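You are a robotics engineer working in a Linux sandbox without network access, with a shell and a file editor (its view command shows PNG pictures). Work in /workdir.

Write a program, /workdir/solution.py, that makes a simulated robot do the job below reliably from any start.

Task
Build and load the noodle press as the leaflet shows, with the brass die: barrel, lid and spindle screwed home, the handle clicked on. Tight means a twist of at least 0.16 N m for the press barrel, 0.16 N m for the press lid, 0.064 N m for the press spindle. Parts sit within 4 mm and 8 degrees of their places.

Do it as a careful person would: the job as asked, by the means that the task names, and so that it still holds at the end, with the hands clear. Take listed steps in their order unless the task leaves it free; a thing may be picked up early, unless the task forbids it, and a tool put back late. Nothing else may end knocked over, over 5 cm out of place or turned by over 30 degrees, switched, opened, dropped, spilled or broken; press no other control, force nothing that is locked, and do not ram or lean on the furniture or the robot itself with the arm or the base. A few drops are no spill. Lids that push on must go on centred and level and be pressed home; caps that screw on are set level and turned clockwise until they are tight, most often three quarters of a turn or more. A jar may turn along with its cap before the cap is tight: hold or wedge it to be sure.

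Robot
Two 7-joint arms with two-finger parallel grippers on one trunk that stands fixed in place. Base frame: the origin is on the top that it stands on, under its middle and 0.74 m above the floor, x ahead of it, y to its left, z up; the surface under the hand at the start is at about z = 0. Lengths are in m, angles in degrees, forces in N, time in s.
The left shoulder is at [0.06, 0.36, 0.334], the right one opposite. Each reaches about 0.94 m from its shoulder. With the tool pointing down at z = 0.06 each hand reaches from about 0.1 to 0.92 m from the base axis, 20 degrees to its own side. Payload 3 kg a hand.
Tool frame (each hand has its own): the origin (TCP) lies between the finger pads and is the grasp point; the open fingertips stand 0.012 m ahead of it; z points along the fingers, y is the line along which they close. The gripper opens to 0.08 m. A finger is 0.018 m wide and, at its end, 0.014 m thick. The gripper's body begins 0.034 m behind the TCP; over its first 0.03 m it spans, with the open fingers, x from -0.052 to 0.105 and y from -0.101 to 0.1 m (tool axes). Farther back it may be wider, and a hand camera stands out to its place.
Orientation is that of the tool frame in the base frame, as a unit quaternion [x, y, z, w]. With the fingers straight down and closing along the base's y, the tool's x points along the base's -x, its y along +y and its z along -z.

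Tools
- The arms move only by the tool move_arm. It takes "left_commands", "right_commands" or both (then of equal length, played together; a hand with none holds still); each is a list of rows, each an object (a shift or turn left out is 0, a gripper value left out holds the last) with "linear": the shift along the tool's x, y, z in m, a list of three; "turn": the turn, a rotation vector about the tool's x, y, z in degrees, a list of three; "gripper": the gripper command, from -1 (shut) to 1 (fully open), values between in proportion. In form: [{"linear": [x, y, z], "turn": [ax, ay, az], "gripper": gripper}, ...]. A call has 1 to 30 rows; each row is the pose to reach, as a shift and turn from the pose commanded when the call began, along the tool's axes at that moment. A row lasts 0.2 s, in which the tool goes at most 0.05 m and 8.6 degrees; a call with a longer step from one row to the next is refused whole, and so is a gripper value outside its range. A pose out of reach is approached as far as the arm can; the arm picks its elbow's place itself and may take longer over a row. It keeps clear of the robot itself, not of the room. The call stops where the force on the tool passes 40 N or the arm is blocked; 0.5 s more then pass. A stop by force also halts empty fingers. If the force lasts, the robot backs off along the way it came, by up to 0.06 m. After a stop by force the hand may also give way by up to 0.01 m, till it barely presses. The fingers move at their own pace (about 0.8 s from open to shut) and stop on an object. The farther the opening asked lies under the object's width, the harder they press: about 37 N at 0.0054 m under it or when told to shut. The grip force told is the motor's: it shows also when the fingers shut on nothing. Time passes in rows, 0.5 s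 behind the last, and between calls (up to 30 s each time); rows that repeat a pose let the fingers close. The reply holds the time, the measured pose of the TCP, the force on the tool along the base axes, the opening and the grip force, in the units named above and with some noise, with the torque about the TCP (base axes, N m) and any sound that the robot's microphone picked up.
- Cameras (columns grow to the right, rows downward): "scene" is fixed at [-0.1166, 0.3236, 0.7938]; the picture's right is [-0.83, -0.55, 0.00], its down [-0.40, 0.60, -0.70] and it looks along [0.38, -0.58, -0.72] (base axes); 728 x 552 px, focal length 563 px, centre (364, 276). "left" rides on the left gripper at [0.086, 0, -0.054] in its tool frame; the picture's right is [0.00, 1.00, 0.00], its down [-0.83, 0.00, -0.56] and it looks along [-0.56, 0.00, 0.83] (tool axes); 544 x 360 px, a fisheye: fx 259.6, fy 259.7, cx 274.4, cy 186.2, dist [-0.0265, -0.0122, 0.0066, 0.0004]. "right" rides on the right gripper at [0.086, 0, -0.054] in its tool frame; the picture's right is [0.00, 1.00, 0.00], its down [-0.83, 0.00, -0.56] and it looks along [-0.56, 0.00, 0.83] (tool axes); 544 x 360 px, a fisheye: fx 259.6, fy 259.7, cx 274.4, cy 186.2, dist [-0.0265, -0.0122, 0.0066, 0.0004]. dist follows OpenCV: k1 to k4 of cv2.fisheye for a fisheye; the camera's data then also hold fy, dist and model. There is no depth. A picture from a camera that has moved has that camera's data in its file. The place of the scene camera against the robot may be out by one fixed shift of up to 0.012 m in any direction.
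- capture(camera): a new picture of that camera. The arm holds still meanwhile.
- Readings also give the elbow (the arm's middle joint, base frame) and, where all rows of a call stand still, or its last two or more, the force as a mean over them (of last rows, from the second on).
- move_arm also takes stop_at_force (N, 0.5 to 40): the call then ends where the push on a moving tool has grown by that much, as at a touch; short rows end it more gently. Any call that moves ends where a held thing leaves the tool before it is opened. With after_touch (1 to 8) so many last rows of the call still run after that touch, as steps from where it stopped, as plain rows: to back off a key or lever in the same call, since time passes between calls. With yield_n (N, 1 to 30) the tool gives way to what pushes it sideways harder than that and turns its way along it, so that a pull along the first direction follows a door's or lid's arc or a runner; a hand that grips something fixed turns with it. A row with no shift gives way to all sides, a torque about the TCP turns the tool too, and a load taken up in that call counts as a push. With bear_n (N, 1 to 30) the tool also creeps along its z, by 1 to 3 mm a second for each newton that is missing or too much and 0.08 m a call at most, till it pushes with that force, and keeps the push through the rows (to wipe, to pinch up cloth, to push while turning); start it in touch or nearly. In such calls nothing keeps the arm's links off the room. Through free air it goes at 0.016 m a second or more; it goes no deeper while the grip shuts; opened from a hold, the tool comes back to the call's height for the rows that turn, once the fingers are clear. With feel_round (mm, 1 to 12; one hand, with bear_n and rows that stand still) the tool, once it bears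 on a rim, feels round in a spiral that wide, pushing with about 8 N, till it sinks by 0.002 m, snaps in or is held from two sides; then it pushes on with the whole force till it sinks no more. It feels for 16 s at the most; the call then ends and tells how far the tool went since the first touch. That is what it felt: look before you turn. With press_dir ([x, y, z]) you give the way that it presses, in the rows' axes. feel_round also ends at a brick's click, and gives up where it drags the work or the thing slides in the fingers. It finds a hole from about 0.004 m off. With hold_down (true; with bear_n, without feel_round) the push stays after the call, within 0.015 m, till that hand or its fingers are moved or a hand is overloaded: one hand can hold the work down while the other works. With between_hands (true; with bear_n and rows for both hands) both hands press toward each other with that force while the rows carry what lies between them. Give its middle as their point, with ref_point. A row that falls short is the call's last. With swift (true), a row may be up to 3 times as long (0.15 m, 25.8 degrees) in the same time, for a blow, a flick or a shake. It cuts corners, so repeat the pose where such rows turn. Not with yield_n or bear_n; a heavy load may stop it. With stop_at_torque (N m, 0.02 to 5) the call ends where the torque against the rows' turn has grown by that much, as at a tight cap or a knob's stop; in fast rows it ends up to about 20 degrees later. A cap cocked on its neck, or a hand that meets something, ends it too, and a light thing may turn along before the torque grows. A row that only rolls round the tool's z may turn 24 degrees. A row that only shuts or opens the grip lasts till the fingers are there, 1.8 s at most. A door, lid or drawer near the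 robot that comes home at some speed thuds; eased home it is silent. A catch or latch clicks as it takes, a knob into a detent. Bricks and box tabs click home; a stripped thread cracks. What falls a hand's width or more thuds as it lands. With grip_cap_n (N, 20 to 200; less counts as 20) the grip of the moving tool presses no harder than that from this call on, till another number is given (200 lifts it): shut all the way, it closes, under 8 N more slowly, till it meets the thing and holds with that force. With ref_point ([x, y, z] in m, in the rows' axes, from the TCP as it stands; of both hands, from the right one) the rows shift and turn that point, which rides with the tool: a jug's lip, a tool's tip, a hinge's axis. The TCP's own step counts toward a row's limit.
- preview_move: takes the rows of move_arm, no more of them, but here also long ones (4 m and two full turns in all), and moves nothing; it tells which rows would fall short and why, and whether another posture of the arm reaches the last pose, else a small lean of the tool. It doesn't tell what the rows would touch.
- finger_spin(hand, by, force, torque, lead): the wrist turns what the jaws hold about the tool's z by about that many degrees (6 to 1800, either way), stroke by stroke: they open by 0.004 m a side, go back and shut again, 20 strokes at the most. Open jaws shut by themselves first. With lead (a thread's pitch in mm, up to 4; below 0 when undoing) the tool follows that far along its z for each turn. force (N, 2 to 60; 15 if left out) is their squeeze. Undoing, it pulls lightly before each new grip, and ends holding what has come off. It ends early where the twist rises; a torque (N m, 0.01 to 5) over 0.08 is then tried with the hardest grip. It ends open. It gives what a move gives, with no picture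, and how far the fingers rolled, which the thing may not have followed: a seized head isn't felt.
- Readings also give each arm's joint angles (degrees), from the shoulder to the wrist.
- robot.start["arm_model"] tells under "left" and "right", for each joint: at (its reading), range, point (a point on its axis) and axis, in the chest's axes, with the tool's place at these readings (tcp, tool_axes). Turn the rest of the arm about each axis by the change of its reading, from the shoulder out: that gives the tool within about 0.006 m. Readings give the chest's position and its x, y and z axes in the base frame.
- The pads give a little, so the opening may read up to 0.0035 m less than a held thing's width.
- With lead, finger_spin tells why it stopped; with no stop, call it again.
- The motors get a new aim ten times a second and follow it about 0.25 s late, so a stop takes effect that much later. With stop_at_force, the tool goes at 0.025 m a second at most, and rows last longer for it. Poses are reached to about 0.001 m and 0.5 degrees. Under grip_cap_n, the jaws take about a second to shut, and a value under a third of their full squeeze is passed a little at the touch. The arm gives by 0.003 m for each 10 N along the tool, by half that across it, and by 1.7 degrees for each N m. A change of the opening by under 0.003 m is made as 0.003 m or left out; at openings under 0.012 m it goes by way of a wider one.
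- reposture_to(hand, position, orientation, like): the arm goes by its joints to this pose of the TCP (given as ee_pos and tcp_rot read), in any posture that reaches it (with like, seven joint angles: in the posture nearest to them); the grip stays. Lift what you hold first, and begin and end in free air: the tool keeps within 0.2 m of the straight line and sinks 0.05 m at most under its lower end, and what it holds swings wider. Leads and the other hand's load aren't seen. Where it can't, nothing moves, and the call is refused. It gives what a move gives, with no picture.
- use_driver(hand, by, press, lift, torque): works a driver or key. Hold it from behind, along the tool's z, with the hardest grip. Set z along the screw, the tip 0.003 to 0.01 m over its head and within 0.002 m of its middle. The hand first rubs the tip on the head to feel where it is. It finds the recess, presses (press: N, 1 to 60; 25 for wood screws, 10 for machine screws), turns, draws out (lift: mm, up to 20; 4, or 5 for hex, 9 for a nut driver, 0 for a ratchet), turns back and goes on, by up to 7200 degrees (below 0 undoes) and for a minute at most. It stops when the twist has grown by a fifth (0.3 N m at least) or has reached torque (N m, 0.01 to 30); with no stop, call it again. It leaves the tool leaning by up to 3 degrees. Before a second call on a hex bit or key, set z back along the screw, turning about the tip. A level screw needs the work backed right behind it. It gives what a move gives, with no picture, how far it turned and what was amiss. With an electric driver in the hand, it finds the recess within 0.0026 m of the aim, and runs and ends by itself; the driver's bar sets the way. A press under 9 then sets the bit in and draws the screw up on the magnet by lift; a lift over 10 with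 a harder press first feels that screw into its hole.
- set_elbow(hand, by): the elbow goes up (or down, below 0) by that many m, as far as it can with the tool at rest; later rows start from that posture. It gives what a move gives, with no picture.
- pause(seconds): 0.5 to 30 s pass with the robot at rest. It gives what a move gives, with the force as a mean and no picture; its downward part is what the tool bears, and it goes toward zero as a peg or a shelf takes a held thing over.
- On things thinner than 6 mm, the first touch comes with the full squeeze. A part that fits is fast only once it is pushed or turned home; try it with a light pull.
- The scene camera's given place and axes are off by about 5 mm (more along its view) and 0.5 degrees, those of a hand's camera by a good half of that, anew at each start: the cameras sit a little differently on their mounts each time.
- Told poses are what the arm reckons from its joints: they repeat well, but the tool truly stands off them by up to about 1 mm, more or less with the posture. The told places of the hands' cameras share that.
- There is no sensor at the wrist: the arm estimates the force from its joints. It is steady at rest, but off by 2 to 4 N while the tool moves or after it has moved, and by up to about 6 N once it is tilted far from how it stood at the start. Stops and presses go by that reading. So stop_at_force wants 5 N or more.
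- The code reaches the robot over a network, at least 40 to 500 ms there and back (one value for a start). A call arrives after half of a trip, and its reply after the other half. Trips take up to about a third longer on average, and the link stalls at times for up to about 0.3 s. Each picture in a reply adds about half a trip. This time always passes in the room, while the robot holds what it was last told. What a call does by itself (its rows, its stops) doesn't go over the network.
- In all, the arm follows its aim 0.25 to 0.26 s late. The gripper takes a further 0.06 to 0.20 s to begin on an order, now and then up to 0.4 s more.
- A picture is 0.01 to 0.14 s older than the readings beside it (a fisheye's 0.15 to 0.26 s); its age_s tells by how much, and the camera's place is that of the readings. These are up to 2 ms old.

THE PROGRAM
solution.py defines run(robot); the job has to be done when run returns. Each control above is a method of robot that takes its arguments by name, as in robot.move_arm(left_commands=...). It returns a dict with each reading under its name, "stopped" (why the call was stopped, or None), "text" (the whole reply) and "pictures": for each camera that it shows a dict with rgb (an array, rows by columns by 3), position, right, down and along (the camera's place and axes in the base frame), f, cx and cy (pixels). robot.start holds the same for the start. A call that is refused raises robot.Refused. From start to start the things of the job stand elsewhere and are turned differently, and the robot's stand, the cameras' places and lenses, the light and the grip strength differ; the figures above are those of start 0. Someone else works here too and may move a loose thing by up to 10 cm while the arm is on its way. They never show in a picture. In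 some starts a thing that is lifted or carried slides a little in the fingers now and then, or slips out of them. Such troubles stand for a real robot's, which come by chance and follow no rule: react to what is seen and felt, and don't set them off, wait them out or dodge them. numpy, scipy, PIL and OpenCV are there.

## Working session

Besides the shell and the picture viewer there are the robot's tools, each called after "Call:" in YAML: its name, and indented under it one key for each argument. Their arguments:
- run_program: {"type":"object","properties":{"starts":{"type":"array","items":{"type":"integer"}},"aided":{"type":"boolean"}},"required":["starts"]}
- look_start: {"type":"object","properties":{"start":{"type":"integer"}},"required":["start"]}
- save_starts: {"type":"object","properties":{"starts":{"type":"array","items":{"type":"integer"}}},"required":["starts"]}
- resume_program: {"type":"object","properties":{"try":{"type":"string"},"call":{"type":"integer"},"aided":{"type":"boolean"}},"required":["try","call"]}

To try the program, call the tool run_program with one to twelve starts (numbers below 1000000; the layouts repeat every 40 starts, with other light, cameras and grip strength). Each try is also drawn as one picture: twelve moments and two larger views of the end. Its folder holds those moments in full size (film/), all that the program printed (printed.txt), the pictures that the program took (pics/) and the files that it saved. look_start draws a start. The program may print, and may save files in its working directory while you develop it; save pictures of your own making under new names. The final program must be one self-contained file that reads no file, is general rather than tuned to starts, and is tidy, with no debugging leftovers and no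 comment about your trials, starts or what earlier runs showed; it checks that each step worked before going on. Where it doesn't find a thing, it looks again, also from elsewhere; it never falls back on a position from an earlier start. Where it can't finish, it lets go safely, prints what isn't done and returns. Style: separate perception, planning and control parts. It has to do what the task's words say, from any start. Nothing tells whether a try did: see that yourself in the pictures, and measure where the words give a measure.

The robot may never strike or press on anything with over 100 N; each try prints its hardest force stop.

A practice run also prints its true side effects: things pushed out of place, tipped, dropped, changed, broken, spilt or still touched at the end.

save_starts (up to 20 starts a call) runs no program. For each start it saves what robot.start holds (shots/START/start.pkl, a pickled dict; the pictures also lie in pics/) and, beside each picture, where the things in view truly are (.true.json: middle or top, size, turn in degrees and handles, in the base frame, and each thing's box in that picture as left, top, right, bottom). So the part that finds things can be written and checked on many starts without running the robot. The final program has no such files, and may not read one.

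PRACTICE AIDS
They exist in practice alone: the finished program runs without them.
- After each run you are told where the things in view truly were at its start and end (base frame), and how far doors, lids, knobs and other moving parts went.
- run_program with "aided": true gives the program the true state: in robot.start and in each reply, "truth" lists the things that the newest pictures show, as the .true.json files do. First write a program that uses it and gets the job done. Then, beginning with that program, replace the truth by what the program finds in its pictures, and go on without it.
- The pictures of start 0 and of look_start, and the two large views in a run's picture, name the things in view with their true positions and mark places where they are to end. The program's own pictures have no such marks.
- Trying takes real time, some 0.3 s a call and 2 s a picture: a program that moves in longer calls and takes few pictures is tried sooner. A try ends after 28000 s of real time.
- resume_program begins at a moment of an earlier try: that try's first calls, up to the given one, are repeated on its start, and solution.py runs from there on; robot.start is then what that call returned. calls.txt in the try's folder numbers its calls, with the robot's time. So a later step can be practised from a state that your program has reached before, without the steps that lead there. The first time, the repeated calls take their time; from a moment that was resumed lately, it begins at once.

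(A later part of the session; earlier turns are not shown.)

Call:
run_program:
  starts: [3,4,5,6,7,9,10,11,14,19]
  aided: true

```text
start 3: the program ran to its end; ended at 439 s after 240 calls; force stops 0; side effects: none; picture: runs/027_start3/film.png
truly, at the start (base frame, m): brass vermicelli die middle [0.555, 0.203, 0.007], turned 120.0 degrees; rice dough roll middle [0.354, 0.221, 0.034], turned 100.0 degrees; press piston middle [0.391, -0.322, 0.012], turned 59.0 degrees; press barrel middle [0.196, -0.201, 0.027], turned 166.0 degrees; press lid middle [0.344, 0.032, 0.019], turned -91.0 degrees; press spindle middle [0.357, -0.193, 0.056], turned -87.0 degrees; press handle middle [0.228, -0.313, 0.012], turned -16.0 degrees; leaflet middle [0.593, -0.128, 0.133], turned -86.0 degrees; dough saucer middle [0.354, 0.221, 0.007], turned 100.0 degrees; spindle block middle [0.357, -0.193, 0.015], turned 93.0 degrees; steel ribbon die middle [0.26, 0.18, 0.007], turned -90.0 degrees; gas knob middle [0.475, 0.43, 0.014], turned -135.0 degrees
truly, at the end (base frame, m): brass vermicelli die middle [0.556, 0.203, 0.007], turned 120.0 degrees; press piston middle [0.392, -0.323, 0.012], turned 59.0 degrees; press barrel middle [0.196, -0.2, 0.027], turned 166.0 degrees; press lid middle [0.345, 0.032, 0.019], turned -91.0 degrees; press handle middle [0.228, -0.313, 0.012], turned -16.0 degrees; spindle block middle [0.356, -0.193, 0.015], turned 93.0 degrees; leaflet middle [0.593, -0.128, 0.133], turned -86.0 degrees
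stand [ 0.31 -0.06  0.  ] t 82.7
die 332 [('l', 0, 1.5)] gap 0.0428 32.8 0.0428 [ 1.  0. -0.] 0
barrel 4 [('l', 0, 2.7)] gap 0.0499 33.1 0.0499 [ 0. -2.  0.] 92
dough 548 [('r', 0, 1.5)] gap 0.0357 2.5 0.0357 [2. 0. 0.] 0
piston 384 [('l', 0, 1.5)] gap 0.0422 33.1 0.0422 [1. 0. 0.] 0
lid 156 [('r', -15, 2.0)] gap 0.0586 33.2 0.0586 [ 1.  0. -1.] 0
spindle 148 [('l', 0, 1.5)] gap 0.0195 33.1 0.0195 [0. 0. 0.] 1
handle 6 [('l', 30, 2.7)] gap 0.0251 32.6 0.0251 [ 0.  0. -1.] 1

start 4: the program ran to its end; ended at 353 s after 236 calls; force stops 0; side effects: none; picture: runs/027_start4/film.png
truly, at the start (base frame, m): brass vermicelli die middle [0.483, 0.097, 0.007], turned 103.0 degrees; rice dough roll middle [0.374, 0.306, 0.034], turned 68.0 degrees; press piston middle [0.301, -0.27, 0.012], turned -105.0 degrees; press barrel middle [0.432, -0.093, 0.027], turned 10.0 degrees; press lid middle [0.186, -0.018, 0.019], turned 55.0 degrees; press spindle middle [0.282, -0.142, 0.056], turned -105.0 degrees; press handle middle [0.385, -0.406, 0.012], turned -62.0 degrees; leaflet middle [0.646, -0.098, 0.133], turned -92.0 degrees; dough saucer middle [0.374, 0.306, 0.007], turned 68.0 degrees; spindle block middle [0.282, -0.142, 0.015], turned 75.0 degrees; steel ribbon die middle [0.26, 0.23, 0.007], turned -90.0 degrees
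truly, at the end (base frame, m): brass vermicelli die middle [0.483, 0.096, 0.007], turned 103.0 degrees; press piston middle [0.301, -0.269, 0.012], turned -114.0 degrees; press barrel middle [0.432, -0.093, 0.027], turned 10.0 degrees; press lid middle [0.187, -0.019, 0.019], turned 54.0 degrees; press spindle middle [0.282, -0.142, 0.056], turned -105.0 degrees; press handle middle [0.384, -0.405, 0.012], turned -62.0 degrees; spindle block middle [0.282, -0.142, 0.015], turned 75.0 degrees; leaflet middle [0.646, -0.098, 0.133], turned -92.0 degrees
stand [ 0.31 -0.01  0.  ] t 66.8
die 304 [('l', 0, 1.5)] gap 0.043 36.5 0.043 [-1.  0. -0.] 0
barrel 36 [('r', 0, 1.6)] gap 0.05 37.6 0.05 [-1.  1. -0.] 93
dough 492 [('r', 0, 1.5)] gap 0.0365 1.9 0.0365 [ 1. -1.  0.] 0
piston 312 [('l', 0, 1.5)] SLIP at [0.    0.    0.101] [(array([0.   , 0.001, 0.012]), 0)]
lid 108 [('r', -15, 1.7)] gap 0.0585 37.0 0.0585 [ 0. -1. -1.] 0
spindle 134 [('l', 0, 1.5)] gap 0.0195 37.2 0.0195 [-1.  1.  0.] 1
handle 24 [('r', -15, 1.8)] gap 0.025 37.7 0.025 [-1.  1. -1.] 0

start 5: the program ran to its end; ended at 352 s after 241 calls; force stops 0; side effects: none; picture: runs/027_start5/film.png
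truly, at the start (base frame, m): brass vermicelli die middle [0.248, -0.26, 0.007], turned 35.0 degrees; rice dough roll middle [0.355, 0.221, 0.034], turned 95.0 degrees; press piston middle [0.479, -0.155, 0.012], turned 136.0 degrees; press barrel middle [0.476, 0.122, 0.027], turned -55.0 degrees; press lid middle [0.471, 0.005, 0.019], turned 79.0 degrees; press spindle middle [0.374, -0.265, 0.056], turned -126.0 degrees; press handle middle [0.465, -0.402, 0.012], turned 146.0 degrees; leaflet middle [0.648, -0.16, 0.133], turned -91.0 degrees; spindle block middle [0.374, -0.265, 0.015], turned 54.0 degrees; dough saucer middle [0.355, 0.221, 0.007], turned 95.0 degrees; steel ribbon die middle [0.26, 0.13, 0.007], turned -90.0 degrees
truly, at the end (base frame, m): brass vermicelli die middle [0.247, -0.259, 0.007], turned 35.0 degrees; press piston middle [0.479, -0.154, 0.012], turned 136.0 degrees; press barrel middle [0.476, 0.122, 0.027], turned -55.0 degrees; press lid middle [0.409, 0.04, 0.019], turned 82.0 degrees; press spindle middle [0.375, -0.265, 0.056], turned -126.0 degrees; press handle middle [0.464, -0.403, 0.012], turned 146.0 degrees; spindle block middle [0.374, -0.265, 0.015], turned 54.0 degrees; leaflet middle [0.648, -0.16, 0.133], turned -91.0 degrees
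stand [ 0.31 -0.11  0.  ] t 68.5
die 114 [('l', 0, 1.5)] gap 0.0431 39.6 0.0431 [ 0.  1. -0.] 0
barrel 36 [('l', 0, 1.5)] gap 0.0499 40.3 0.0499 [-1. -0. -0.] 93
dough 532 [('r', 0, 1.5)] gap 0.035 3.0 0.035 [ 1. -1. -1.] 0
piston 282 [('r', 0, 1.5)] gap 0.0418 39.9 0.0418 [0. 0. 0.] 0
lid 306 [('r', 0, 1.5)] gap 0.0577 39.8 0.0577 [-1.  0. -0.] 0
spindle 132 [('l', 0, 1.5)] gap 0.0195 40.4 0.0195 [0. 0. 0.] 1
handle 16 [('r', 0, 1.6)] gap 0.0251 39.8 0.0251 [ 0. -1.  0.] 0

start 6: the program ran to its end; ended at 361 s after 246 calls; force stops 3, the hardest at 57 N; side effects: none; picture: runs/027_start6/film.png
truly, at the start (base frame, m): brass vermicelli die middle [0.4, -0.202, 0.007], turned 161.0 degrees; rice dough roll middle [0.364, 0.228, 0.034], turned 86.0 degrees; press piston middle [0.486, -0.2, 0.012], turned -8.0 degrees; press barrel middle [0.458, -0.044, 0.028], turned 22.0 degrees; press lid middle [0.321, -0.398, 0.019], turned -134.0 degrees; press spindle middle [0.404, -0.287, 0.056], turned -97.0 degrees; press handle middle [0.131, -0.142, 0.012], turned -165.0 degrees; leaflet middle [0.63, -0.138, 0.133], turned -90.0 degrees; spindle block middle [0.404, -0.287, 0.015], turned 83.0 degrees
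truly, at the end (base frame, m): brass vermicelli die middle [0.399, -0.202, 0.007], turned 159.0 degrees; rice dough roll middle [0.364, 0.228, 0.034], turned 86.0 degrees; press piston middle [0.486, -0.2, 0.012], turned -7.0 degrees; press barrel middle [0.457, -0.045, 0.027], turned 23.0 degrees; press lid middle [0.321, -0.398, 0.019], turned -134.0 degrees; press spindle middle [0.404, -0.287, 0.056], turned -97.0 degrees; press handle middle [0.132, -0.143, 0.012], turned -165.0 degrees; steel ribbon die middle [0.26, 0.13, 0.007], turned -90.0 degrees; spindle block middle [0.404, -0.287, 0.015], turned 83.0 degrees; dough saucer middle [0.364, 0.228, 0.007], turned 86.0 degrees
stand [ 0.31 -0.11  0.  ] t 68.7
die 62 [('r', 0, 1.8)] SLIP at [ 0.    -0.     0.072] [(array([-0.001,  0.   ,  0.007]), 0)]
barrel 24 [('r', 0, 1.6)]    trouble the left arm did not get through: stopped in row 6 (left hand): the force on the tool passed its limit at 46 N (the readings are from after the stop); the commanded pose is now the measured one
   trouble the right arm did not get through: stopped in row 6 (right hand): the force on the tool passed its limit at 57 N (the readings are from after the stop); the commanded pose is now the measured one
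   trouble the right arm did not get through: stopped in row 6 (right hand): the force on the tool passed its limit at 54 N (the readings are from after the stop); the commanded pose is now the measured one
dough 540 [('r', 0, 1.5)] gap 0.0367 1.0 0.0367 [0. 1. 0.] 0
piston 112 [('r', 0, 1.6)] gap 0.0421 37.9 0.0421 [0. 0. 0.] 0
lid 178 [('l', 15, 1.8)] gap 0.0577 38.2 0.0577 [-1.  0. -1.] 0
spindle 124 [('l', 0, 1.5)] gap 0.0195 38.0 0.0195 [0. 0. 0.] 0
handle 14 [('l', 0, 1.8)] gap 0.025 37.8 0.025 [ 0. -1.  0.] 0

start 7: the program ran to its end; ended at 330 s after 223 calls; force stops 0; side effects: none; picture: runs/027_start7/film.png
truly, at the start (base frame, m): brass vermicelli die middle [0.386, 0.185, 0.007], turned 150.0 degrees; rice dough roll middle [0.432, 0.32, 0.034], turned 101.0 degrees; press piston middle [0.46, -0.081, 0.012], turned 78.0 degrees; press barrel middle [0.421, 0.085, 0.027], turned -123.0 degrees; press lid middle [0.182, 0.016, 0.019], turned -143.0 degrees; press spindle middle [0.364, -0.039, 0.056], turned -94.0 degrees; press handle middle [0.246, -0.138, 0.012], turned -47.0 degrees; leaflet middle [0.653, 0.163, 0.133], turned -88.0 degrees; spindle block middle [0.364, -0.039, 0.015], turned 86.0 degrees; dough saucer middle [0.432, 0.32, 0.007], turned 101.0 degrees; steel ribbon die middle [0.26, 0.38, 0.007], turned -90.0 degrees
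truly, at the end (base frame, m): brass vermicelli die middle [0.386, 0.185, 0.007], turned 150.0 degrees; rice dough roll middle [0.433, 0.32, 0.034], turned 101.0 degrees; press piston middle [0.461, -0.082, 0.012], turned 78.0 degrees; press barrel middle [0.421, 0.085, 0.027], turned -123.0 degrees; press lid middle [0.182, 0.016, 0.019], turned -143.0 degrees; press spindle middle [0.364, -0.039, 0.056], turned -94.0 degrees; press handle middle [0.246, -0.138, 0.012], turned -47.0 degrees; spindle block middle [0.364, -0.039, 0.015], turned 86.0 degrees
stand [0.31 0.14 0.  ] t 69.5
die 24 [('r', -15, 2.4)] gap 0.0432 36.0 0.0432 [ 0. -1. -1.] 0
barrel 0 [] dough 514 [('l', 0, 1.5)] gap 0.0365 1.1 0.0365 [0. 0. 0.] 0
piston 374 [('l', 0, 1.5)] gap 0.0427 35.8 0.0427 [ 0. -1.  0.] 0
lid 312 [('r', 0, 1.6)] gap 0.0586 35.9 0.0586 [ 0.  0. -1.] 0
spindle 158 [('l', 0, 1.5)] gap 0.0194 36.1 0.0194 [0. 0. 0.] 0
handle 28 [('l', 0, 1.6)] gap 0.025 35.6 0.025 [0. 0. 0.] 0

start 9: the program ran to its end; ended at 324 s after 240 calls; force stops 0; side effects: none; picture: runs/027_start9/film.png
truly, at the start (base frame, m): brass vermicelli die middle [0.129, 0.139, 0.007], turned 121.0 degrees; rice dough roll middle [0.363, 0.414, 0.034], turned 71.0 degrees; press piston middle [0.127, -0.156, 0.012], turned -6.0 degrees; press barrel middle [0.467, 0.039, 0.027], turned 120.0 degrees; press lid middle [0.471, 0.217, 0.019], turned 144.0 degrees; press spindle middle [0.351, -0.063, 0.056], turned -108.0 degrees; press handle middle [0.149, -0.008, 0.012], turned -10.0 degrees; dough saucer middle [0.363, 0.414, 0.007], turned 71.0 degrees; leaflet middle [0.651, 0.12, 0.133], turned -84.0 degrees; steel ribbon die middle [0.26, 0.38, 0.007], turned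 -90.0 degrees
truly, at the end (base frame, m): brass vermicelli die middle [0.128, 0.14, 0.007], turned 121.0 degrees; rice dough roll middle [0.362, 0.414, 0.034], turned 71.0 degrees; press piston middle [0.128, -0.156, 0.012], turned -6.0 degrees; press barrel middle [0.467, 0.04, 0.027], turned 120.0 degrees; press lid middle [0.399, 0.191, 0.019], turned -50.0 degrees; press spindle middle [0.351, -0.064, 0.056], turned -108.0 degrees; press handle middle [0.15, -0.008, 0.012], turned -10.0 degrees; spindle block middle [0.351, -0.063, 0.015], turned 72.0 degrees; steel ribbon die middle [0.26, 0.38, 0.007], turned -90.0 degrees
stand [0.31 0.14 0.  ] t 59.4
die 210 [('r', 0, 1.5)] gap 0.0432 39.8 0.0432 [ 0.  0. -1.] 0
barrel 34 [('r', 0, 1.5)] gap 0.0498 39.7 0.0498 [-5. -2. -0.] 93
dough 304 [('l', -15, 1.7)] gap 0.0354 1.5 0.0354 [-1.  0.  0.] 0
piston 222 [('l', 0, 1.5)] gap 0.0422 39.6 0.0422 [0. 0. 0.] 0
lid 126 [('r', 0, 1.6)] SLIP at [-0.001  0.     0.099] [(array([-0.071,  0.052,  0.02 ]), 176)]
spindle 160 [('l', 0, 1.5)] gap 0.0194 40.0 0.0194 [0. 0. 0.] 1
handle 16 [('r', 0, 1.7)] gap 0.0252 39.8 0.0252 [ 1.  0. -1.] 0

start 10: the program ran to its end; ended at 361 s after 244 calls; force stops 0; side effects: none; picture: runs/027_start10/film.png
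truly, at the start (base frame, m): brass vermicelli die middle [0.473, 0.425, 0.007], turned -100.0 degrees; rice dough roll middle [0.355, 0.369, 0.034], turned 88.0 degrees; press piston middle [0.307, -0.204, 0.012], turned -96.0 degrees; press barrel middle [0.184, 0.151, 0.027], turned -120.0 degrees; press lid middle [0.483, 0.071, 0.019], turned 75.0 degrees; press spindle middle [0.425, -0.042, 0.056], turned -115.0 degrees; press handle middle [0.197, -0.206, 0.012], turned -120.0 degrees; dough saucer middle [0.355, 0.369, 0.007], turned 88.0 degrees; leaflet middle [0.652, 0.169, 0.133], turned -84.0 degrees; steel ribbon die middle [0.26, 0.38, 0.007], turned -90.0 degrees; spindle block middle [0.425, -0.042, 0.015], turned 65.0 degrees; gas knob middle [0.475, 0.63, 0.014], turned -135.0 degrees; inner cap middle [0.39, 0.635, 0.007], turned -90.0 degrees
truly, at the end (base frame, m): brass vermicelli die middle [0.473, 0.426, 0.007], turned -100.0 degrees; rice dough roll middle [0.355, 0.369, 0.034], turned 88.0 degrees; press piston middle [0.307, -0.204, 0.012], turned -96.0 degrees; press lid middle [0.483, 0.071, 0.019], turned 75.0 degrees; press spindle middle [0.426, -0.041, 0.056], turned -115.0 degrees; press handle middle [0.199, -0.207, 0.012], turned -120.0 degrees; spindle block middle [0.425, -0.042, 0.015], turned 65.0 degrees
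stand [0.31 0.14 0.  ] t 67.9
die 184 [('l', 0, 1.5)] gap 0.0428 28.8 0.0428 [ 0.  1. -0.] 0
barrel 18 [('l', -30, 2.2)] gap 0.0499 29.3 0.0499 [-1. -0.  1.] 93
dough 392 [('r', 15, 1.7)] gap 0.0351 2.9 0.0351 [-1.  0.  0.] 0
piston 436 [('l', 0, 1.5)] gap 0.0429 29.0 0.0429 [0. 0. 0.] 0
lid 326 [('r', 0, 1.5)] gap 0.0578 28.6 0.0578 [ 0.  0. -1.] 0
spindle 168 [('l', 0, 1.5)] gap 0.0195 28.6 0.0195 [1. 1. 0.] 1
handle 10 [('l', 0, 1.5)] gap 0.025 29.3 0.025 [ 1.  0. -1.] 0

start 11: the program ran to its end; ended at 351 s after 240 calls; force stops 0; side effects: np block tipped; picture: runs/027_start11/film.png
truly, at the start (base frame, m): brass vermicelli die middle [0.324, -0.09, 0.007], turned 17.0 degrees; rice dough roll middle [0.294, 0.38, 0.034], turned 98.0 degrees; press piston middle [0.175, 0.058, 0.012], turned -28.0 degrees; press barrel middle [0.36, 0.194, 0.027], turned -33.0 degrees; press lid middle [0.125, -0.077, 0.019], turned 109.0 degrees; press spindle middle [0.426, -0.134, 0.056], turned -92.0 degrees; press handle middle [0.116, -0.2, 0.012], turned -162.0 degrees; leaflet middle [0.606, 0.031, 0.133], turned -86.0 degrees; spindle block middle [0.426, -0.134, 0.015], turned 88.0 degrees; steel ribbon die middle [0.26, 0.28, 0.007], turned -90.0 degrees
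truly, at the end (base frame, m): brass vermicelli die middle [0.325, -0.09, 0.007], turned 22.0 degrees; press piston middle [0.174, 0.057, 0.012], turned -28.0 degrees; press barrel middle [0.359, 0.193, 0.027], turned -33.0 degrees; press lid middle [0.126, -0.076, 0.019], turned 109.0 degrees; press handle middle [0.117, -0.203, 0.012], turned -162.0 degrees
stand [0.31 0.04 0.  ] t 68.5
die 92 [('r', 0, 2.0)] SLIP at [0.   0.   0.09] [(array([0.001, 0.   , 0.007]), 0)]
barrel 50 [('r', 0, 1.7)] gap 0.05 38.0 0.05 [ 2.  3. -0.] 93
dough 276 [('r', 0, 1.7)] gap 0.0364 0.1 0.0364 [   8.    1. -100.] 0
   trouble the right arm did not get through: stopped in row 7 (right hand): the force on the tool changed by as much as was asked; the commanded pose now lies on the row's line, as far along as the tool got
piston 152 [('r', 0, 1.7)]    trouble there is no free way for the right arm
gap 0.0422 37.8 0.0422 [-1. -1.  0.] 0
lid 188 [('l', 0, 1.6)] gap 0.0585 37.8 0.0585 [ 1.  1. -1.] 0
spindle 4 [('r', -15, 3.7)] gap 0.0 27.2 0.0 [  -2.    0. -100.] 107
handle 4 [('l', -30, 4.2)]    trouble the left arm did not get through: the arm fell short
gap 0.0252 37.6 0.0252 [ 1. -2.  0.] 0

start 14: the program ran to its end; ended at 306 s after 215 calls; force stops 0; side effects: none; picture: runs/027_start14/film.png
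truly, at the start (base frame, m): brass vermicelli die middle [0.231, 0.144, 0.007], turned -165.0 degrees; rice dough roll middle [0.393, 0.082, 0.034], turned 100.0 degrees; press piston middle [0.289, -0.523, 0.012], turned -107.0 degrees; press barrel middle [0.147, -0.207, 0.027], turned -88.0 degrees; press lid middle [0.421, -0.428, 0.019], turned 109.0 degrees; press spindle middle [0.319, -0.388, 0.056], turned -113.0 degrees; press handle middle [0.559, -0.545, 0.012], turned 170.0 degrees; leaflet middle [0.615, -0.077, 0.133], turned -98.0 degrees; spindle block middle [0.319, -0.388, 0.015], turned 67.0 degrees; dough saucer middle [0.393, 0.082, 0.007], turned 100.0 degrees; steel ribbon die middle [0.26, 0.03, 0.007], turned -90.0 degrees
truly, at the end (base frame, m): brass vermicelli die middle [0.231, 0.144, 0.007], turned -165.0 degrees; rice dough roll middle [0.394, 0.082, 0.034], turned 100.0 degrees; press piston middle [0.288, -0.524, 0.012], turned -107.0 degrees; press barrel middle [0.129, -0.202, 0.028], turned -175.0 degrees; press lid middle [0.421, -0.428, 0.019], turned 109.0 degrees; press spindle middle [0.319, -0.388, 0.056], turned -113.0 degrees; press handle middle [0.559, -0.546, 0.012], turned 170.0 degrees; spindle block middle [0.319, -0.388, 0.015], turned 67.0 degrees
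stand [ 0.31 -0.21  0.  ] t 63.9
die 380 [('r', 0, 1.5)] gap 0.0433 36.6 0.0433 [ 0. -1. -0.] 0
barrel 4 [('l', 0, 1.7)] SLIP at [0.    0.001 0.093] [(array([-0.016, -0.04 , -0.001]), 93)]
dough 642 [('r', 0, 1.5)]    low park [ 0.147  -0.2022  0.2055]
SLIP at [ 0.    -0.     0.038] [(array([0.001, 0.   , 0.068]), 0)]
piston 148 [('r', -15, 1.8)] gap 0.0421 35.9 0.0421 [-1.  0.  0.] 0
   trouble the right arm did not get through: stopped in row 11 (right hand): the force on the tool changed by as much as was asked; the commanded pose now lies on the row's line, as far along as the tool got
lid 186 [('r', 0, 1.5)] gap 0.0577 35.6 0.0577 [ 0.  0. -1.] 0
spindle 88 [('l', 15, 1.7)] gap 0.0195 36.0 0.0195 [0. 0. 0.] 1
handle 18 [('r', 0, 1.5)] gap 0.0251 36.2 0.0251 [ 0. -1. -1.] 0

start 19: the program ran to its end; ended at 289 s after 192 calls; force stops 0; side effects: none; picture: runs/027_start19/film.png
truly, at the start (base frame, m): brass vermicelli die middle [0.414, 0.212, 0.007], turned -55.0 degrees; rice dough roll middle [0.38, 0.521, 0.034], turned 117.0 degrees; press piston middle [0.411, 0.054, 0.012], turned 56.0 degrees; press barrel middle [0.278, 0.267, 0.027], turned 151.0 degrees; press lid middle [0.235, -0.163, 0.019], turned -156.0 degrees; press spindle middle [0.314, -0.007, 0.056], turned -110.0 degrees; press handle middle [0.149, 0.076, 0.012], turned -108.0 degrees; leaflet middle [0.598, 0.244, 0.133], turned -92.0 degrees; dough saucer middle [0.38, 0.521, 0.007], turned 117.0 degrees; spindle block middle [0.314, -0.007, 0.015], turned 70.0 degrees; gas knob middle [0.425, 0.68, 0.014], turned -135.0 degrees; steel ribbon die middle [0.21, 0.43, 0.007], turned -90.0 degrees; inner cap middle [0.34, 0.685, 0.007], turned -90.0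 degrees; gas knob middle [0.425, 0.755, 0.014], turned -55.0 degrees
truly, at the end (base frame, m): brass vermicelli die middle [0.415, 0.213, 0.007], turned -55.0 degrees; rice dough roll middle [0.381, 0.521, 0.034], turned 117.0 degrees; press piston middle [0.411, 0.054, 0.012], turned 56.0 degrees; press barrel middle [0.278, 0.267, 0.027], turned 151.0 degrees; press lid middle [0.235, -0.163, 0.019], turned -156.0 degrees; press spindle middle [0.314, -0.007, 0.056], turned -110.0 degrees; press handle middle [0.15, 0.076, 0.012], turned -108.0 degrees; spindle block middle [0.314, -0.007, 0.015], turned 70.0 degrees; steel ribbon die middle [0.21, 0.43, 0.007], turned -90.0 degrees; brass flame ring middle [0.225, 0.94, 0.008], turned -90.0 degrees
stand [0.26 0.19 0.  ] t 70.7
stand view right reposture_to was refused: it found no way there; nothing moved
die 172 [('r', 0, 1.7)] gap 0.0432 31.3 0.0429 [ 0.  0. -1.] 0
barrel 0 [] dough 286 [('l', 0, 1.5)] gap 0.0368 2.2 0.0368 [1. 1. 0.] 0
piston 318 [('l', 0, 1.6)] gap 0.0426 32.0 0.0426 [-1.  1.  0.] 0
lid 402 [('l', 0, 1.5)] gap 0.0586 32.0 0.0586 [ 0.  1. -1.] 0
spindle 158 [('l', 0, 1.5)] gap 0.0195 32.5 0.0195 [-1.  1. -1.] 0
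handle 20 [('r', 0, 1.6)] gap 0.025 32.3 0.025 [ 1. -1. -1.] 0
```

```bash
cd /workdir; ls; ls src dev; wc -l src/* dev/*.py; cat src/a_base.py
```

```text
dev
pics
runs
shots
solution.py
src
start0
v
dev:
base0.py
collect1.py
fit0.py
kin.py
lib.py
logs.py
t1.py
t2.py
t3.py
t4.py
t5.py
vt.py

src:
a_base.py
c_plan.py
d_control.py
  165 src/a_base.py
  259 src/c_plan.py
  138 src/d_control.py
   74 dev/base0.py
   80 dev/collect1.py
   30 dev/fit0.py
   17 dev/kin.py
  407 dev/lib.py
   15 dev/logs.py
   26 dev/t1.py
   14 dev/t2.py
   21 dev/t3.py
   13 dev/t4.py
   24 dev/t5.py
   26 dev/vt.py
 1309 total
"""Build and load the noodle press: die, barrel, dough, piston, lid, spindle, handle.

The file has five parts: geometry and shapes, perception (hand cameras only), planning,
control, and the job itself.  Lengths are in metres and angles in degrees.  A pose is a
4 x 4 matrix.  A part's pose has its origin in the middle of its underside and z along its axis.
"""
from dataclasses import dataclass

import cv2
import numpy as np
from scipy import ndimage
from scipy.optimize import least_squares
from scipy.spatial.transform import Rotation

# =============================================================================================
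# Geometry and shapes
# =============================================================================================

X, Y, UP = np.eye(3)


def unit(v):
    return v / np.maximum(np.linalg.norm(v, axis=-1, keepdims=True), 1e-12)


def turn(axis, degrees):
    return Rotation.from_rotvec(np.radians(degrees) * np.asarray(axis, float)).as_matrix()


def frame(position=(0, 0, 0), axes=None):
    pose = np.eye(4)
    pose[:3, 3] = position
    if axes is not None:
        pose[:3, :3] = axes
    return pose


def shifted(pose, offset):
    moved = np.array(pose)
    moved[..., :3, 3] += offset
    return moved


def apply(pose, points):
    """Points of a frame (or of each of a stack of frames) in the frame's parent."""
    return np.asarray(points) @ np.swapaxes(pose[..., :3, :3], -1, -2) + (
        pose[:3, 3] if pose.ndim == 2 else pose[..., None, :3, 3])


def heading(v):
    return np.degrees(np.arctan2(v[..., 1], v[..., 0]))


def level(degrees):
    """The horizontal unit vector with this heading."""
    return np.array([np.cos(np.radians(degrees)), np.sin(np.radians(degrees)), 0.0])


def wrap(degrees, period=360.0):
    return (degrees + period / 2) % period - period / 2


def tilt_of(pose):
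    return float(np.degrees(np.arccos(np.clip(pose[2, 2], -1, 1))))


def angle_between(a, b):
    return float(np.degrees(Rotation.from_matrix(a[:3, :3].T @ b[:3, :3]).magnitude()))


def distance(a, b):
    return float(np.linalg.norm(a[:3, 3] - b[:3, 3]))


def hand_axes(yaw, lean=0.0):
    """Fingers down, camera looking toward `yaw`; `lean` swings the fingertips that way too."""
    return turn(UP, yaw) @ turn(Y, -lean) @ np.diag([-1.0, 1.0, -1.0])


@dataclass(frozen=True)
class Cone:
    """A solid of revolution between two points, with a radius at each."""
    start: tuple
    end: tuple
    start_radius: float
    end_radius: float

    def placed(self, pose):
        return Cone(tuple(apply(pose, self.start)), tuple(apply(pose, self.end)),
                    self.start_radius, self.end_radius)

    def clearance(self, points):
        """Roughly the signed distance of points from the surface."""
        span = np.subtract(self.end, self.start)
        length = np.linalg.norm(span)
        offset = points - self.start
        along = offset @ (span / length)
        across = np.sqrt(np.maximum(np.einsum("...i,...i", offset, offset) - along ** 2, 0))
        radius = np.interp(along, (0, length), (self.start_radius, self.end_radius))
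        side, face = across - radius, np.abs(along - length / 2) - length / 2
        outside = np.hypot(np.maximum(side, 0), np.maximum(face, 0))
        return outside + np.minimum(np.maximum(side, face), 0)

    def cross_axes(self):
        axis = unit(np.subtract(self.end, self.start))
        first = unit(np.cross(axis, UP if abs(axis[2]) < 0.9 else X))
        return axis, first, np.cross(axis, first)

    def surface(self, rings=3, around=12):
        _, first, second = self.cross_axes()
        t = np.linspace(0, 1, rings)[:, None, None]
        phi = np.linspace(0, 2 * np.pi, around, endpoint=False)[None, :, None]
        middle = (1 - t) * np.array(self.start) + t * np.array(self.end)
        radius = (1 - t) * self.start_radius + t * self.end_radius
        return (middle + radius * (np.cos(phi) * first + np.sin(phi) * second)).reshape(-1, 3)


def drum(radius, bottom, top, top_radius=None, at=(0, 0)):
    return Cone((*at, bottom), (*at, top), radius, top_radius or radius)


def stand_shape():
    cones = [drum(0.040, 0.055, 0.063), drum(0.0255, 0.063, 0.072)]
    for leg in (0, 120, 240):
        knee, ankle, toe = (r * level(leg) + z * UP
                            for r, z in ((0.062, 0.056), (0.076, 0.004), (0.098, 0.002)))
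        hip = 0.034 * level(leg) + 0.058 * UP
        cones += [Cone(tuple(a), tuple(b), r, r)
                  for a, b, r in ((hip, knee, 0.008), (knee, ankle, 0.008), (ankle, toe, 0.009))]
    return tuple(cones)


def handle_shape():
    cones = [drum(0.013, 0, 0.023)]
    for way in (1, -1):
        root, swell, end = ((way * x, 0, 0.013) for x in (0.012, 0.066, 0.074))
        cones += [Cone(root, swell, 0.0065, 0.010), Cone(swell, end, 0.010, 0.0075)]
    return tuple(cones)


SHAPES = {
    "stand": stand_shape(),
    "die": (drum(0.022, 0, 0.014),),
    "barrel": (drum(0.029, 0, 0.018), drum(0.0255, 0.018, 0.092)),
    "dough": (drum(0.020, 0, 0.060),),
    "piston": (drum(0.022, 0, 0.024),),
    "lid": (drum(0.029, 0, 0.027), drum(0.011, 0.027, 0.037)),
    "spindle": (drum(0.006, 0, 0.070), drum(0.011, 0.070, 0.086), drum(0.005, 0.086, 0.100)),
    "handle": handle_shape(),
    "saucer": (drum(0.040, 0, 0.013, 0.050),),
    "block": (drum(0.035, 0, 0.030),),
}


def cones_of(name, pose):
    return [cone.placed(pose) for cone in SHAPES[name]]


def surface_of(name):
    return np.vstack([cone.surface() for cone in SHAPES[name]])


class Trouble(Exception):
    """A step did not work out; the message says how."""
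```

```bash
cd /workdir; cat src/c_plan.py
```

```text
# =============================================================================================
# Planning
# =============================================================================================

class Kinematics:
    """One arm's forward and inverse kinematics, for stacks of poses, from the robot's model."""

    def __init__(self, start, name):
        model, chest = start["arm_model"][name], np.array(start["chest position"])
        self.side = 1 if name == "left" else -1
        self.at, self.limits = np.array(model["at"]), np.array(model["range"])
        self.points = np.array(model["point"]) + chest
        self.axes = unit(np.array(model["axis"]))
        self.tool = frame(np.array(model["tcp"]) + chest,
                          Rotation.from_matrix(np.array(model["tool_axes"]).T).as_matrix())
        self.shoulder = self.points[0]

    def chain(self, joints):
        """The tool's poses, and a point on and the direction of every joint's axis."""
        pose = np.tile(np.eye(4), (len(joints), 1, 1))
        points, axes = [], []
        for angle, point, axis in zip((joints - self.at).T, self.points, self.axes):
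            points.append(pose[:, :3, :3] @ point + pose[:, :3, 3])
            axes.append(pose[:, :3, :3] @ axis)
            step = np.tile(np.eye(4), (len(joints), 1, 1))
            step[:, :3, :3] = turn(angle[:, None] * axis, 1.0)
            step[:, :3, 3] = point - step[:, :3, :3] @ point
            pose = pose @ step
        return pose @ self.tool, np.stack(points, 1), np.stack(axes, 1)

    def solve(self, targets):
        """Joint angles with the elbow up, and how far (degrees) they keep from their limits.

        The margin is below zero where a target is out of reach.
        """
        bearing = heading(targets[:, :3, 3] - self.shoulder)
        yaw = heading(np.cross(targets[:, :3, 1], UP))
        joints = np.tile([0.0, 10.0, 0.0, 125.0, 0.0, 45.0, 0.0], (len(targets), 1))
        joints[:, 0] = -self.side * bearing
        middle = self.limits[6].mean()
        joints[:, 6] = middle + wrap(self.side * (yaw - bearing) - middle)
        for _ in range(22):
            tool, points, axes = self.chain(joints)
            twist = targets[:, :3, :3] @ np.swapaxes(tool[:, :3, :3], 1, 2)
            error = np.hstack([targets[:, :3, 3] - tool[:, :3, 3],
                               0.2 * Rotation.from_matrix(twist).as_rotvec()])
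            levers = np.cross(axes, tool[:, None, :3, 3] - points)
            jacobian = np.concatenate([levers, 0.2 * axes], axis=2)
            drift = np.zeros_like(joints)
            drift[:, 2] = -0.5 * np.radians(joints[:, 2])
            gram = np.swapaxes(jacobian, 1, 2) @ jacobian + 1e-5 * np.eye(6)
            wanted = error - np.einsum("nji,nj->ni", jacobian, drift)
            step = drift + (jacobian @ np.linalg.solve(gram, wanted[..., None]))[..., 0]
            joints = np.clip(joints + np.clip(np.degrees(step), -20, 20), *self.limits.T)
        margin = np.minimum(joints - self.limits[:, 0], self.limits[:, 1] - joints)
        margin[:, 3] = np.minimum(3 * margin[:, 3], joints[:, 3] - 40)
        return joints, np.where(np.linalg.norm(error, axis=1) < 1e-3, margin.min(axis=1), -1.0)

    def links(self, joints):
        """Points along the upper arm, the forearm and the wrist."""
        tool, points, _ = self.chain(joints)
        wrist = tool[:, :3, 3] - 0.207 * tool[:, :3, 2]
        shoulder, elbow, forearm_end = points[:, 0], points[:, 3], points[:, 5]
        along = [shoulder + t * (elbow - shoulder) for t in (0, 0.33, 0.67, 1)]
        along += [elbow + t * (forearm_end - elbow) for t in (0.25, 0.5, 0.75, 1)]
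        return np.stack(along + [wrist], 1)


def box_points(xs, ys, zs):
    return np.stack(np.meshgrid(xs, ys, zs), -1).reshape(-1, 3)


HAND_BODY = np.vstack([
    box_points((-0.018, 0.018), np.linspace(-0.1, 0.1, 15), (-0.034,)),
    box_points((-0.023, 0.023), np.linspace(-0.102, 0.102, 9), (-0.06, -0.11)),
    box_points((0.0,), (-0.102, 0.102), (-0.034, -0.06, -0.085, -0.14)),
    box_points((-0.053, -0.035), (-0.018, 0, 0.018), (-0.043, -0.063, -0.083)),
    box_points((0.075,), (-0.017, 0, 0.017), (-0.058, -0.08)),
    box_points((0.094,), (-0.017, 0, 0.017), (-0.047, -0.083)),
    box_points((0.109,), (-0.017, 0, 0.017), (-0.068,)),
    box_points((0.04, 0.058), (-0.008, 0.008), (-0.075,)),
    drum(0.046, -0.19, -0.11).surface(rings=3, around=10),
])
FINGERTIP = 0.012
LINK_RADIUS = 0.065


def hand_points(opening):
    """Points on the outside of the hand, in the tool's frame."""
    finger = np.vstack([box_points((-0.009, 0, 0.009), (0.0, 0.014), (FINGERTIP, 0.0)),
                        box_points((-0.011, 0.011), (0.021, 0.027), (-0.014, -0.024))])
    finger[:, 1] += opening / 2
    return np.vstack([HAND_BODY, finger, finger * (1, -1, 1)])


POLE = (drum(0.048, 0, 0.04), drum(0.034, 0.04, 0.9),
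        Cone((-0.1, 0, 0.095), (0.072, 0, 0.095), 0.034, 0.034))


def arm_foot(shoulder):
    return drum(0.105, 0, 0.44, at=shoulder[:2])


class Scene:
    """What is known of the table: the things of the job, and clutter as a map of heights."""

    def __init__(self, shoulders):
        self.things = {}
        self.fixed = list(POLE) + [arm_foot(shoulder) for shoulder in shoulders]
        self.clutter = None

    def clearance(self, points, without=()):
        """For each group of points (the last but one axis), the room to the nearest obstacle."""
        room = np.full(points.shape[:-1], 0.2)
        if self.clutter is not None:
            room = np.minimum(room, self.clutter.clearance(points))
        cones = self.fixed + [cone for name, pose in self.things.items() if name not in without
                              for cone in cones_of(name, pose)]
        flat = points.reshape(-1, 3)
        low, high = flat.min(axis=0), flat.max(axis=0)
        for cone in cones:
            reach = max(cone.start_radius, cone.end_radius) + 0.06
            ends = np.array([cone.start, cone.end])
            if np.all(ends.max(axis=0) + reach > low) and np.all(ends.min(axis=0) - reach < high):
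                room = np.minimum(room, cone.clearance(points))
        return room.min(axis=-1)


@dataclass(frozen=True)
class Grip:
    """Where the fingers take a part: heights along its axis, and its width there."""
    height: float
    width: float
    lying_heights: tuple


GRIPS = {
    "die": Grip(0.018, 0.044, (0.007,)),
    "barrel": Grip(0.075, 0.051, (0.074, 0.042)),
    "dough": Grip(0.058, 0.040, (0.042, 0.030)),
    "piston": Grip(0.027, 0.044, (0.013,)),
    "lid": Grip(0.020, 0.058, (0.015,)),
    "spindle": Grip(0.080, 0.020, (0.078,)),
    "handle": Grip(0.016, 0.026, ()),
}


@dataclass
class Grasp:
    arm: object
    tool: np.ndarray
    opening: float
    lean: float
    cost: float


class Planner:
    """Chooses arms, grasps, viewpoints and routes that keep clear of everything in the scene."""

    LEAST_ROOM = 0.003
    APPROACH = 0.05

    def __init__(self, scene, arms):
        self.scene, self.arms = scene, arms

    def other(self, arm):
        return next(each for each in self.arms if each is not arm)

    def room(self, arm, tools, joints, opening, load=None, without=()):
        """The least clearance of hand, load and arm at each of these poses."""
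        points = hand_points(opening)
        points = apply(tools, points if load is None else np.vstack([points, load]))
        links = arm.kinematics.links(joints)
        room = np.minimum(self.scene.clearance(points, without),
                          self.scene.clearance(links[:, 5:], without) - LINK_RADIUS + 0.02)
        return np.where(points[:, :len(hand_points(0)), 2].min(axis=1) < 0.0015, -1.0, room)

    def rate(self, arm, tools, opening, without=(), retreat=None):
        """The cost of working at each pose and of getting away from it; infinite where unfit."""
        tools = np.asarray(tools)
        back = -tools[:, :3, 2] if retreat is None else retreat
        stages = [tools, shifted(tools, 0.025 * back), shifted(tools, self.APPROACH * back),
                  shifted(tools, self.APPROACH * back + 0.06 * UP)]
        room, margin = np.full(len(tools), 0.03), np.full(len(tools), 30.0)
        wrist = None
        for stage in stages:
            fit = np.flatnonzero((room > self.LEAST_ROOM) & (margin > 4))
            if len(fit):
                joints, reach = arm.kinematics.solve(stage[fit])
                margin[fit] = np.minimum(margin[fit], reach)
                room[fit] = np.minimum(room[fit], self.room(arm, stage[fit], joints, opening,
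                                                            without=without))
                if wrist is None:
                    wrist = np.abs(joints[:, 6] + 30) / 180
        cost = 0.012 / np.maximum(room, 1e-4) + 12 / np.maximum(margin, 1e-2) + 0.3 * wrist
        return np.where((room > self.LEAST_ROOM) & (margin > 4), cost, np.inf)

    def grasp_poses(self, name, pose):
        """Candidate tool poses on a part, each with its lean."""
        grip, axis = GRIPS[name], pose[:3, 2]
        leans = (0, -15, 15, -30, 30, -45, 45, -52, 36)
        if abs(axis[2]) > 0.7:
            yaws = {"handle": np.array([0, 180]), "spindle": np.arange(90, 450, 60)}.get(
                name, np.arange(0, 360, 15)) + heading(pose[:3, 0])
            heights = (grip.height if axis[2] > 0 else SHAPES[name][0].end[2] - grip.height,)
        else:
            yaws, heights = heading(axis) + np.array([0, 180]), grip.lying_heights
        for height in heights:
            for lean in leans:
                point = apply(pose, height * UP)
                lowest = 0.003 + FINGERTIP * np.cos(np.radians(lean)) + 0.009 * abs(
                    np.sin(np.radians(lean)))
                point[2] = max(point[2], lowest)
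                for yaw in yaws:
                    yield frame(point, hand_axes(yaw, lean)), lean

    def grasps(self, name, pose, arms=None, upright_hand=False):
        """The fit grasps on a part that lies at `pose`, the best first."""
        candidates = [(tool, lean) for tool, lean in self.grasp_poses(name, pose)
                      if lean == 0 or not upright_hand]
        tools = np.array([tool for tool, _ in candidates])
        body = apply(tools, HAND_BODY)
        clear = np.min([cone.clearance(body).min(axis=1) for cone in cones_of(name, pose)], axis=0)
        found = []
        for spare in (0.018, 0.010):
            opening = min(GRIPS[name].width + spare, 0.08)
            for arm in arms or self.arms:
                costs = self.rate(arm, tools, opening, without=(name,))
                found += [Grasp(arm, tool, opening, lean, cost + abs(lean) / 60 + 0.012 / spare)
                          for (tool, lean), cost, room in zip(candidates, costs, clear)
                          if np.isfinite(cost) and room > 0.001]
        return sorted(found, key=lambda grasp: grasp.cost)

    def route(self, arm, goal, load=None, without=()):
        """Up, across and down to `goal`, as low as is safe: three paths and the joints across."""
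        start, opening = arm.aim, max(arm.gap, 0.02)
        best = None
        for height in (0.0, 0.12, 0.16, 0.20, 0.25, 0.30, 0.35, 0.42):
            above = [shifted(pose, max(height - pose[2, 3], 0) * UP) for pose in (start, goal)]
            (first, last), margin = arm.kinematics.solve(np.array(above))
            if margin[1] < 0:
                continue
            if margin[0] < 0 or np.abs(first - arm.joints)[[4, 6]].max() > 150:
                first = arm.joints
            joints = first + np.linspace(0, 1, 24)[:, None] * (last - first)
            tools = arm.kinematics.chain(joints)[0]
            room = self.room(arm, tools, joints, opening, load, without)
            room = np.minimum(room, tools[:, 2, 3] - 0.05)
            wanted = min(0.025, room[0] - 0.002, room[-1] - 0.002)
            score = min(room.min() - wanted, 0) + min(room.min() - 0.02, 0)
            if best is None or score > best[0] + 1e-4:
                best = (score, room.min(), above[0], first, last)
            if score == 0:
                break
        if best is None or best[1] < self.LEAST_ROOM:
            raise Trouble(f"there is no free way for the {arm.name} arm")
        return best[2:]
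```

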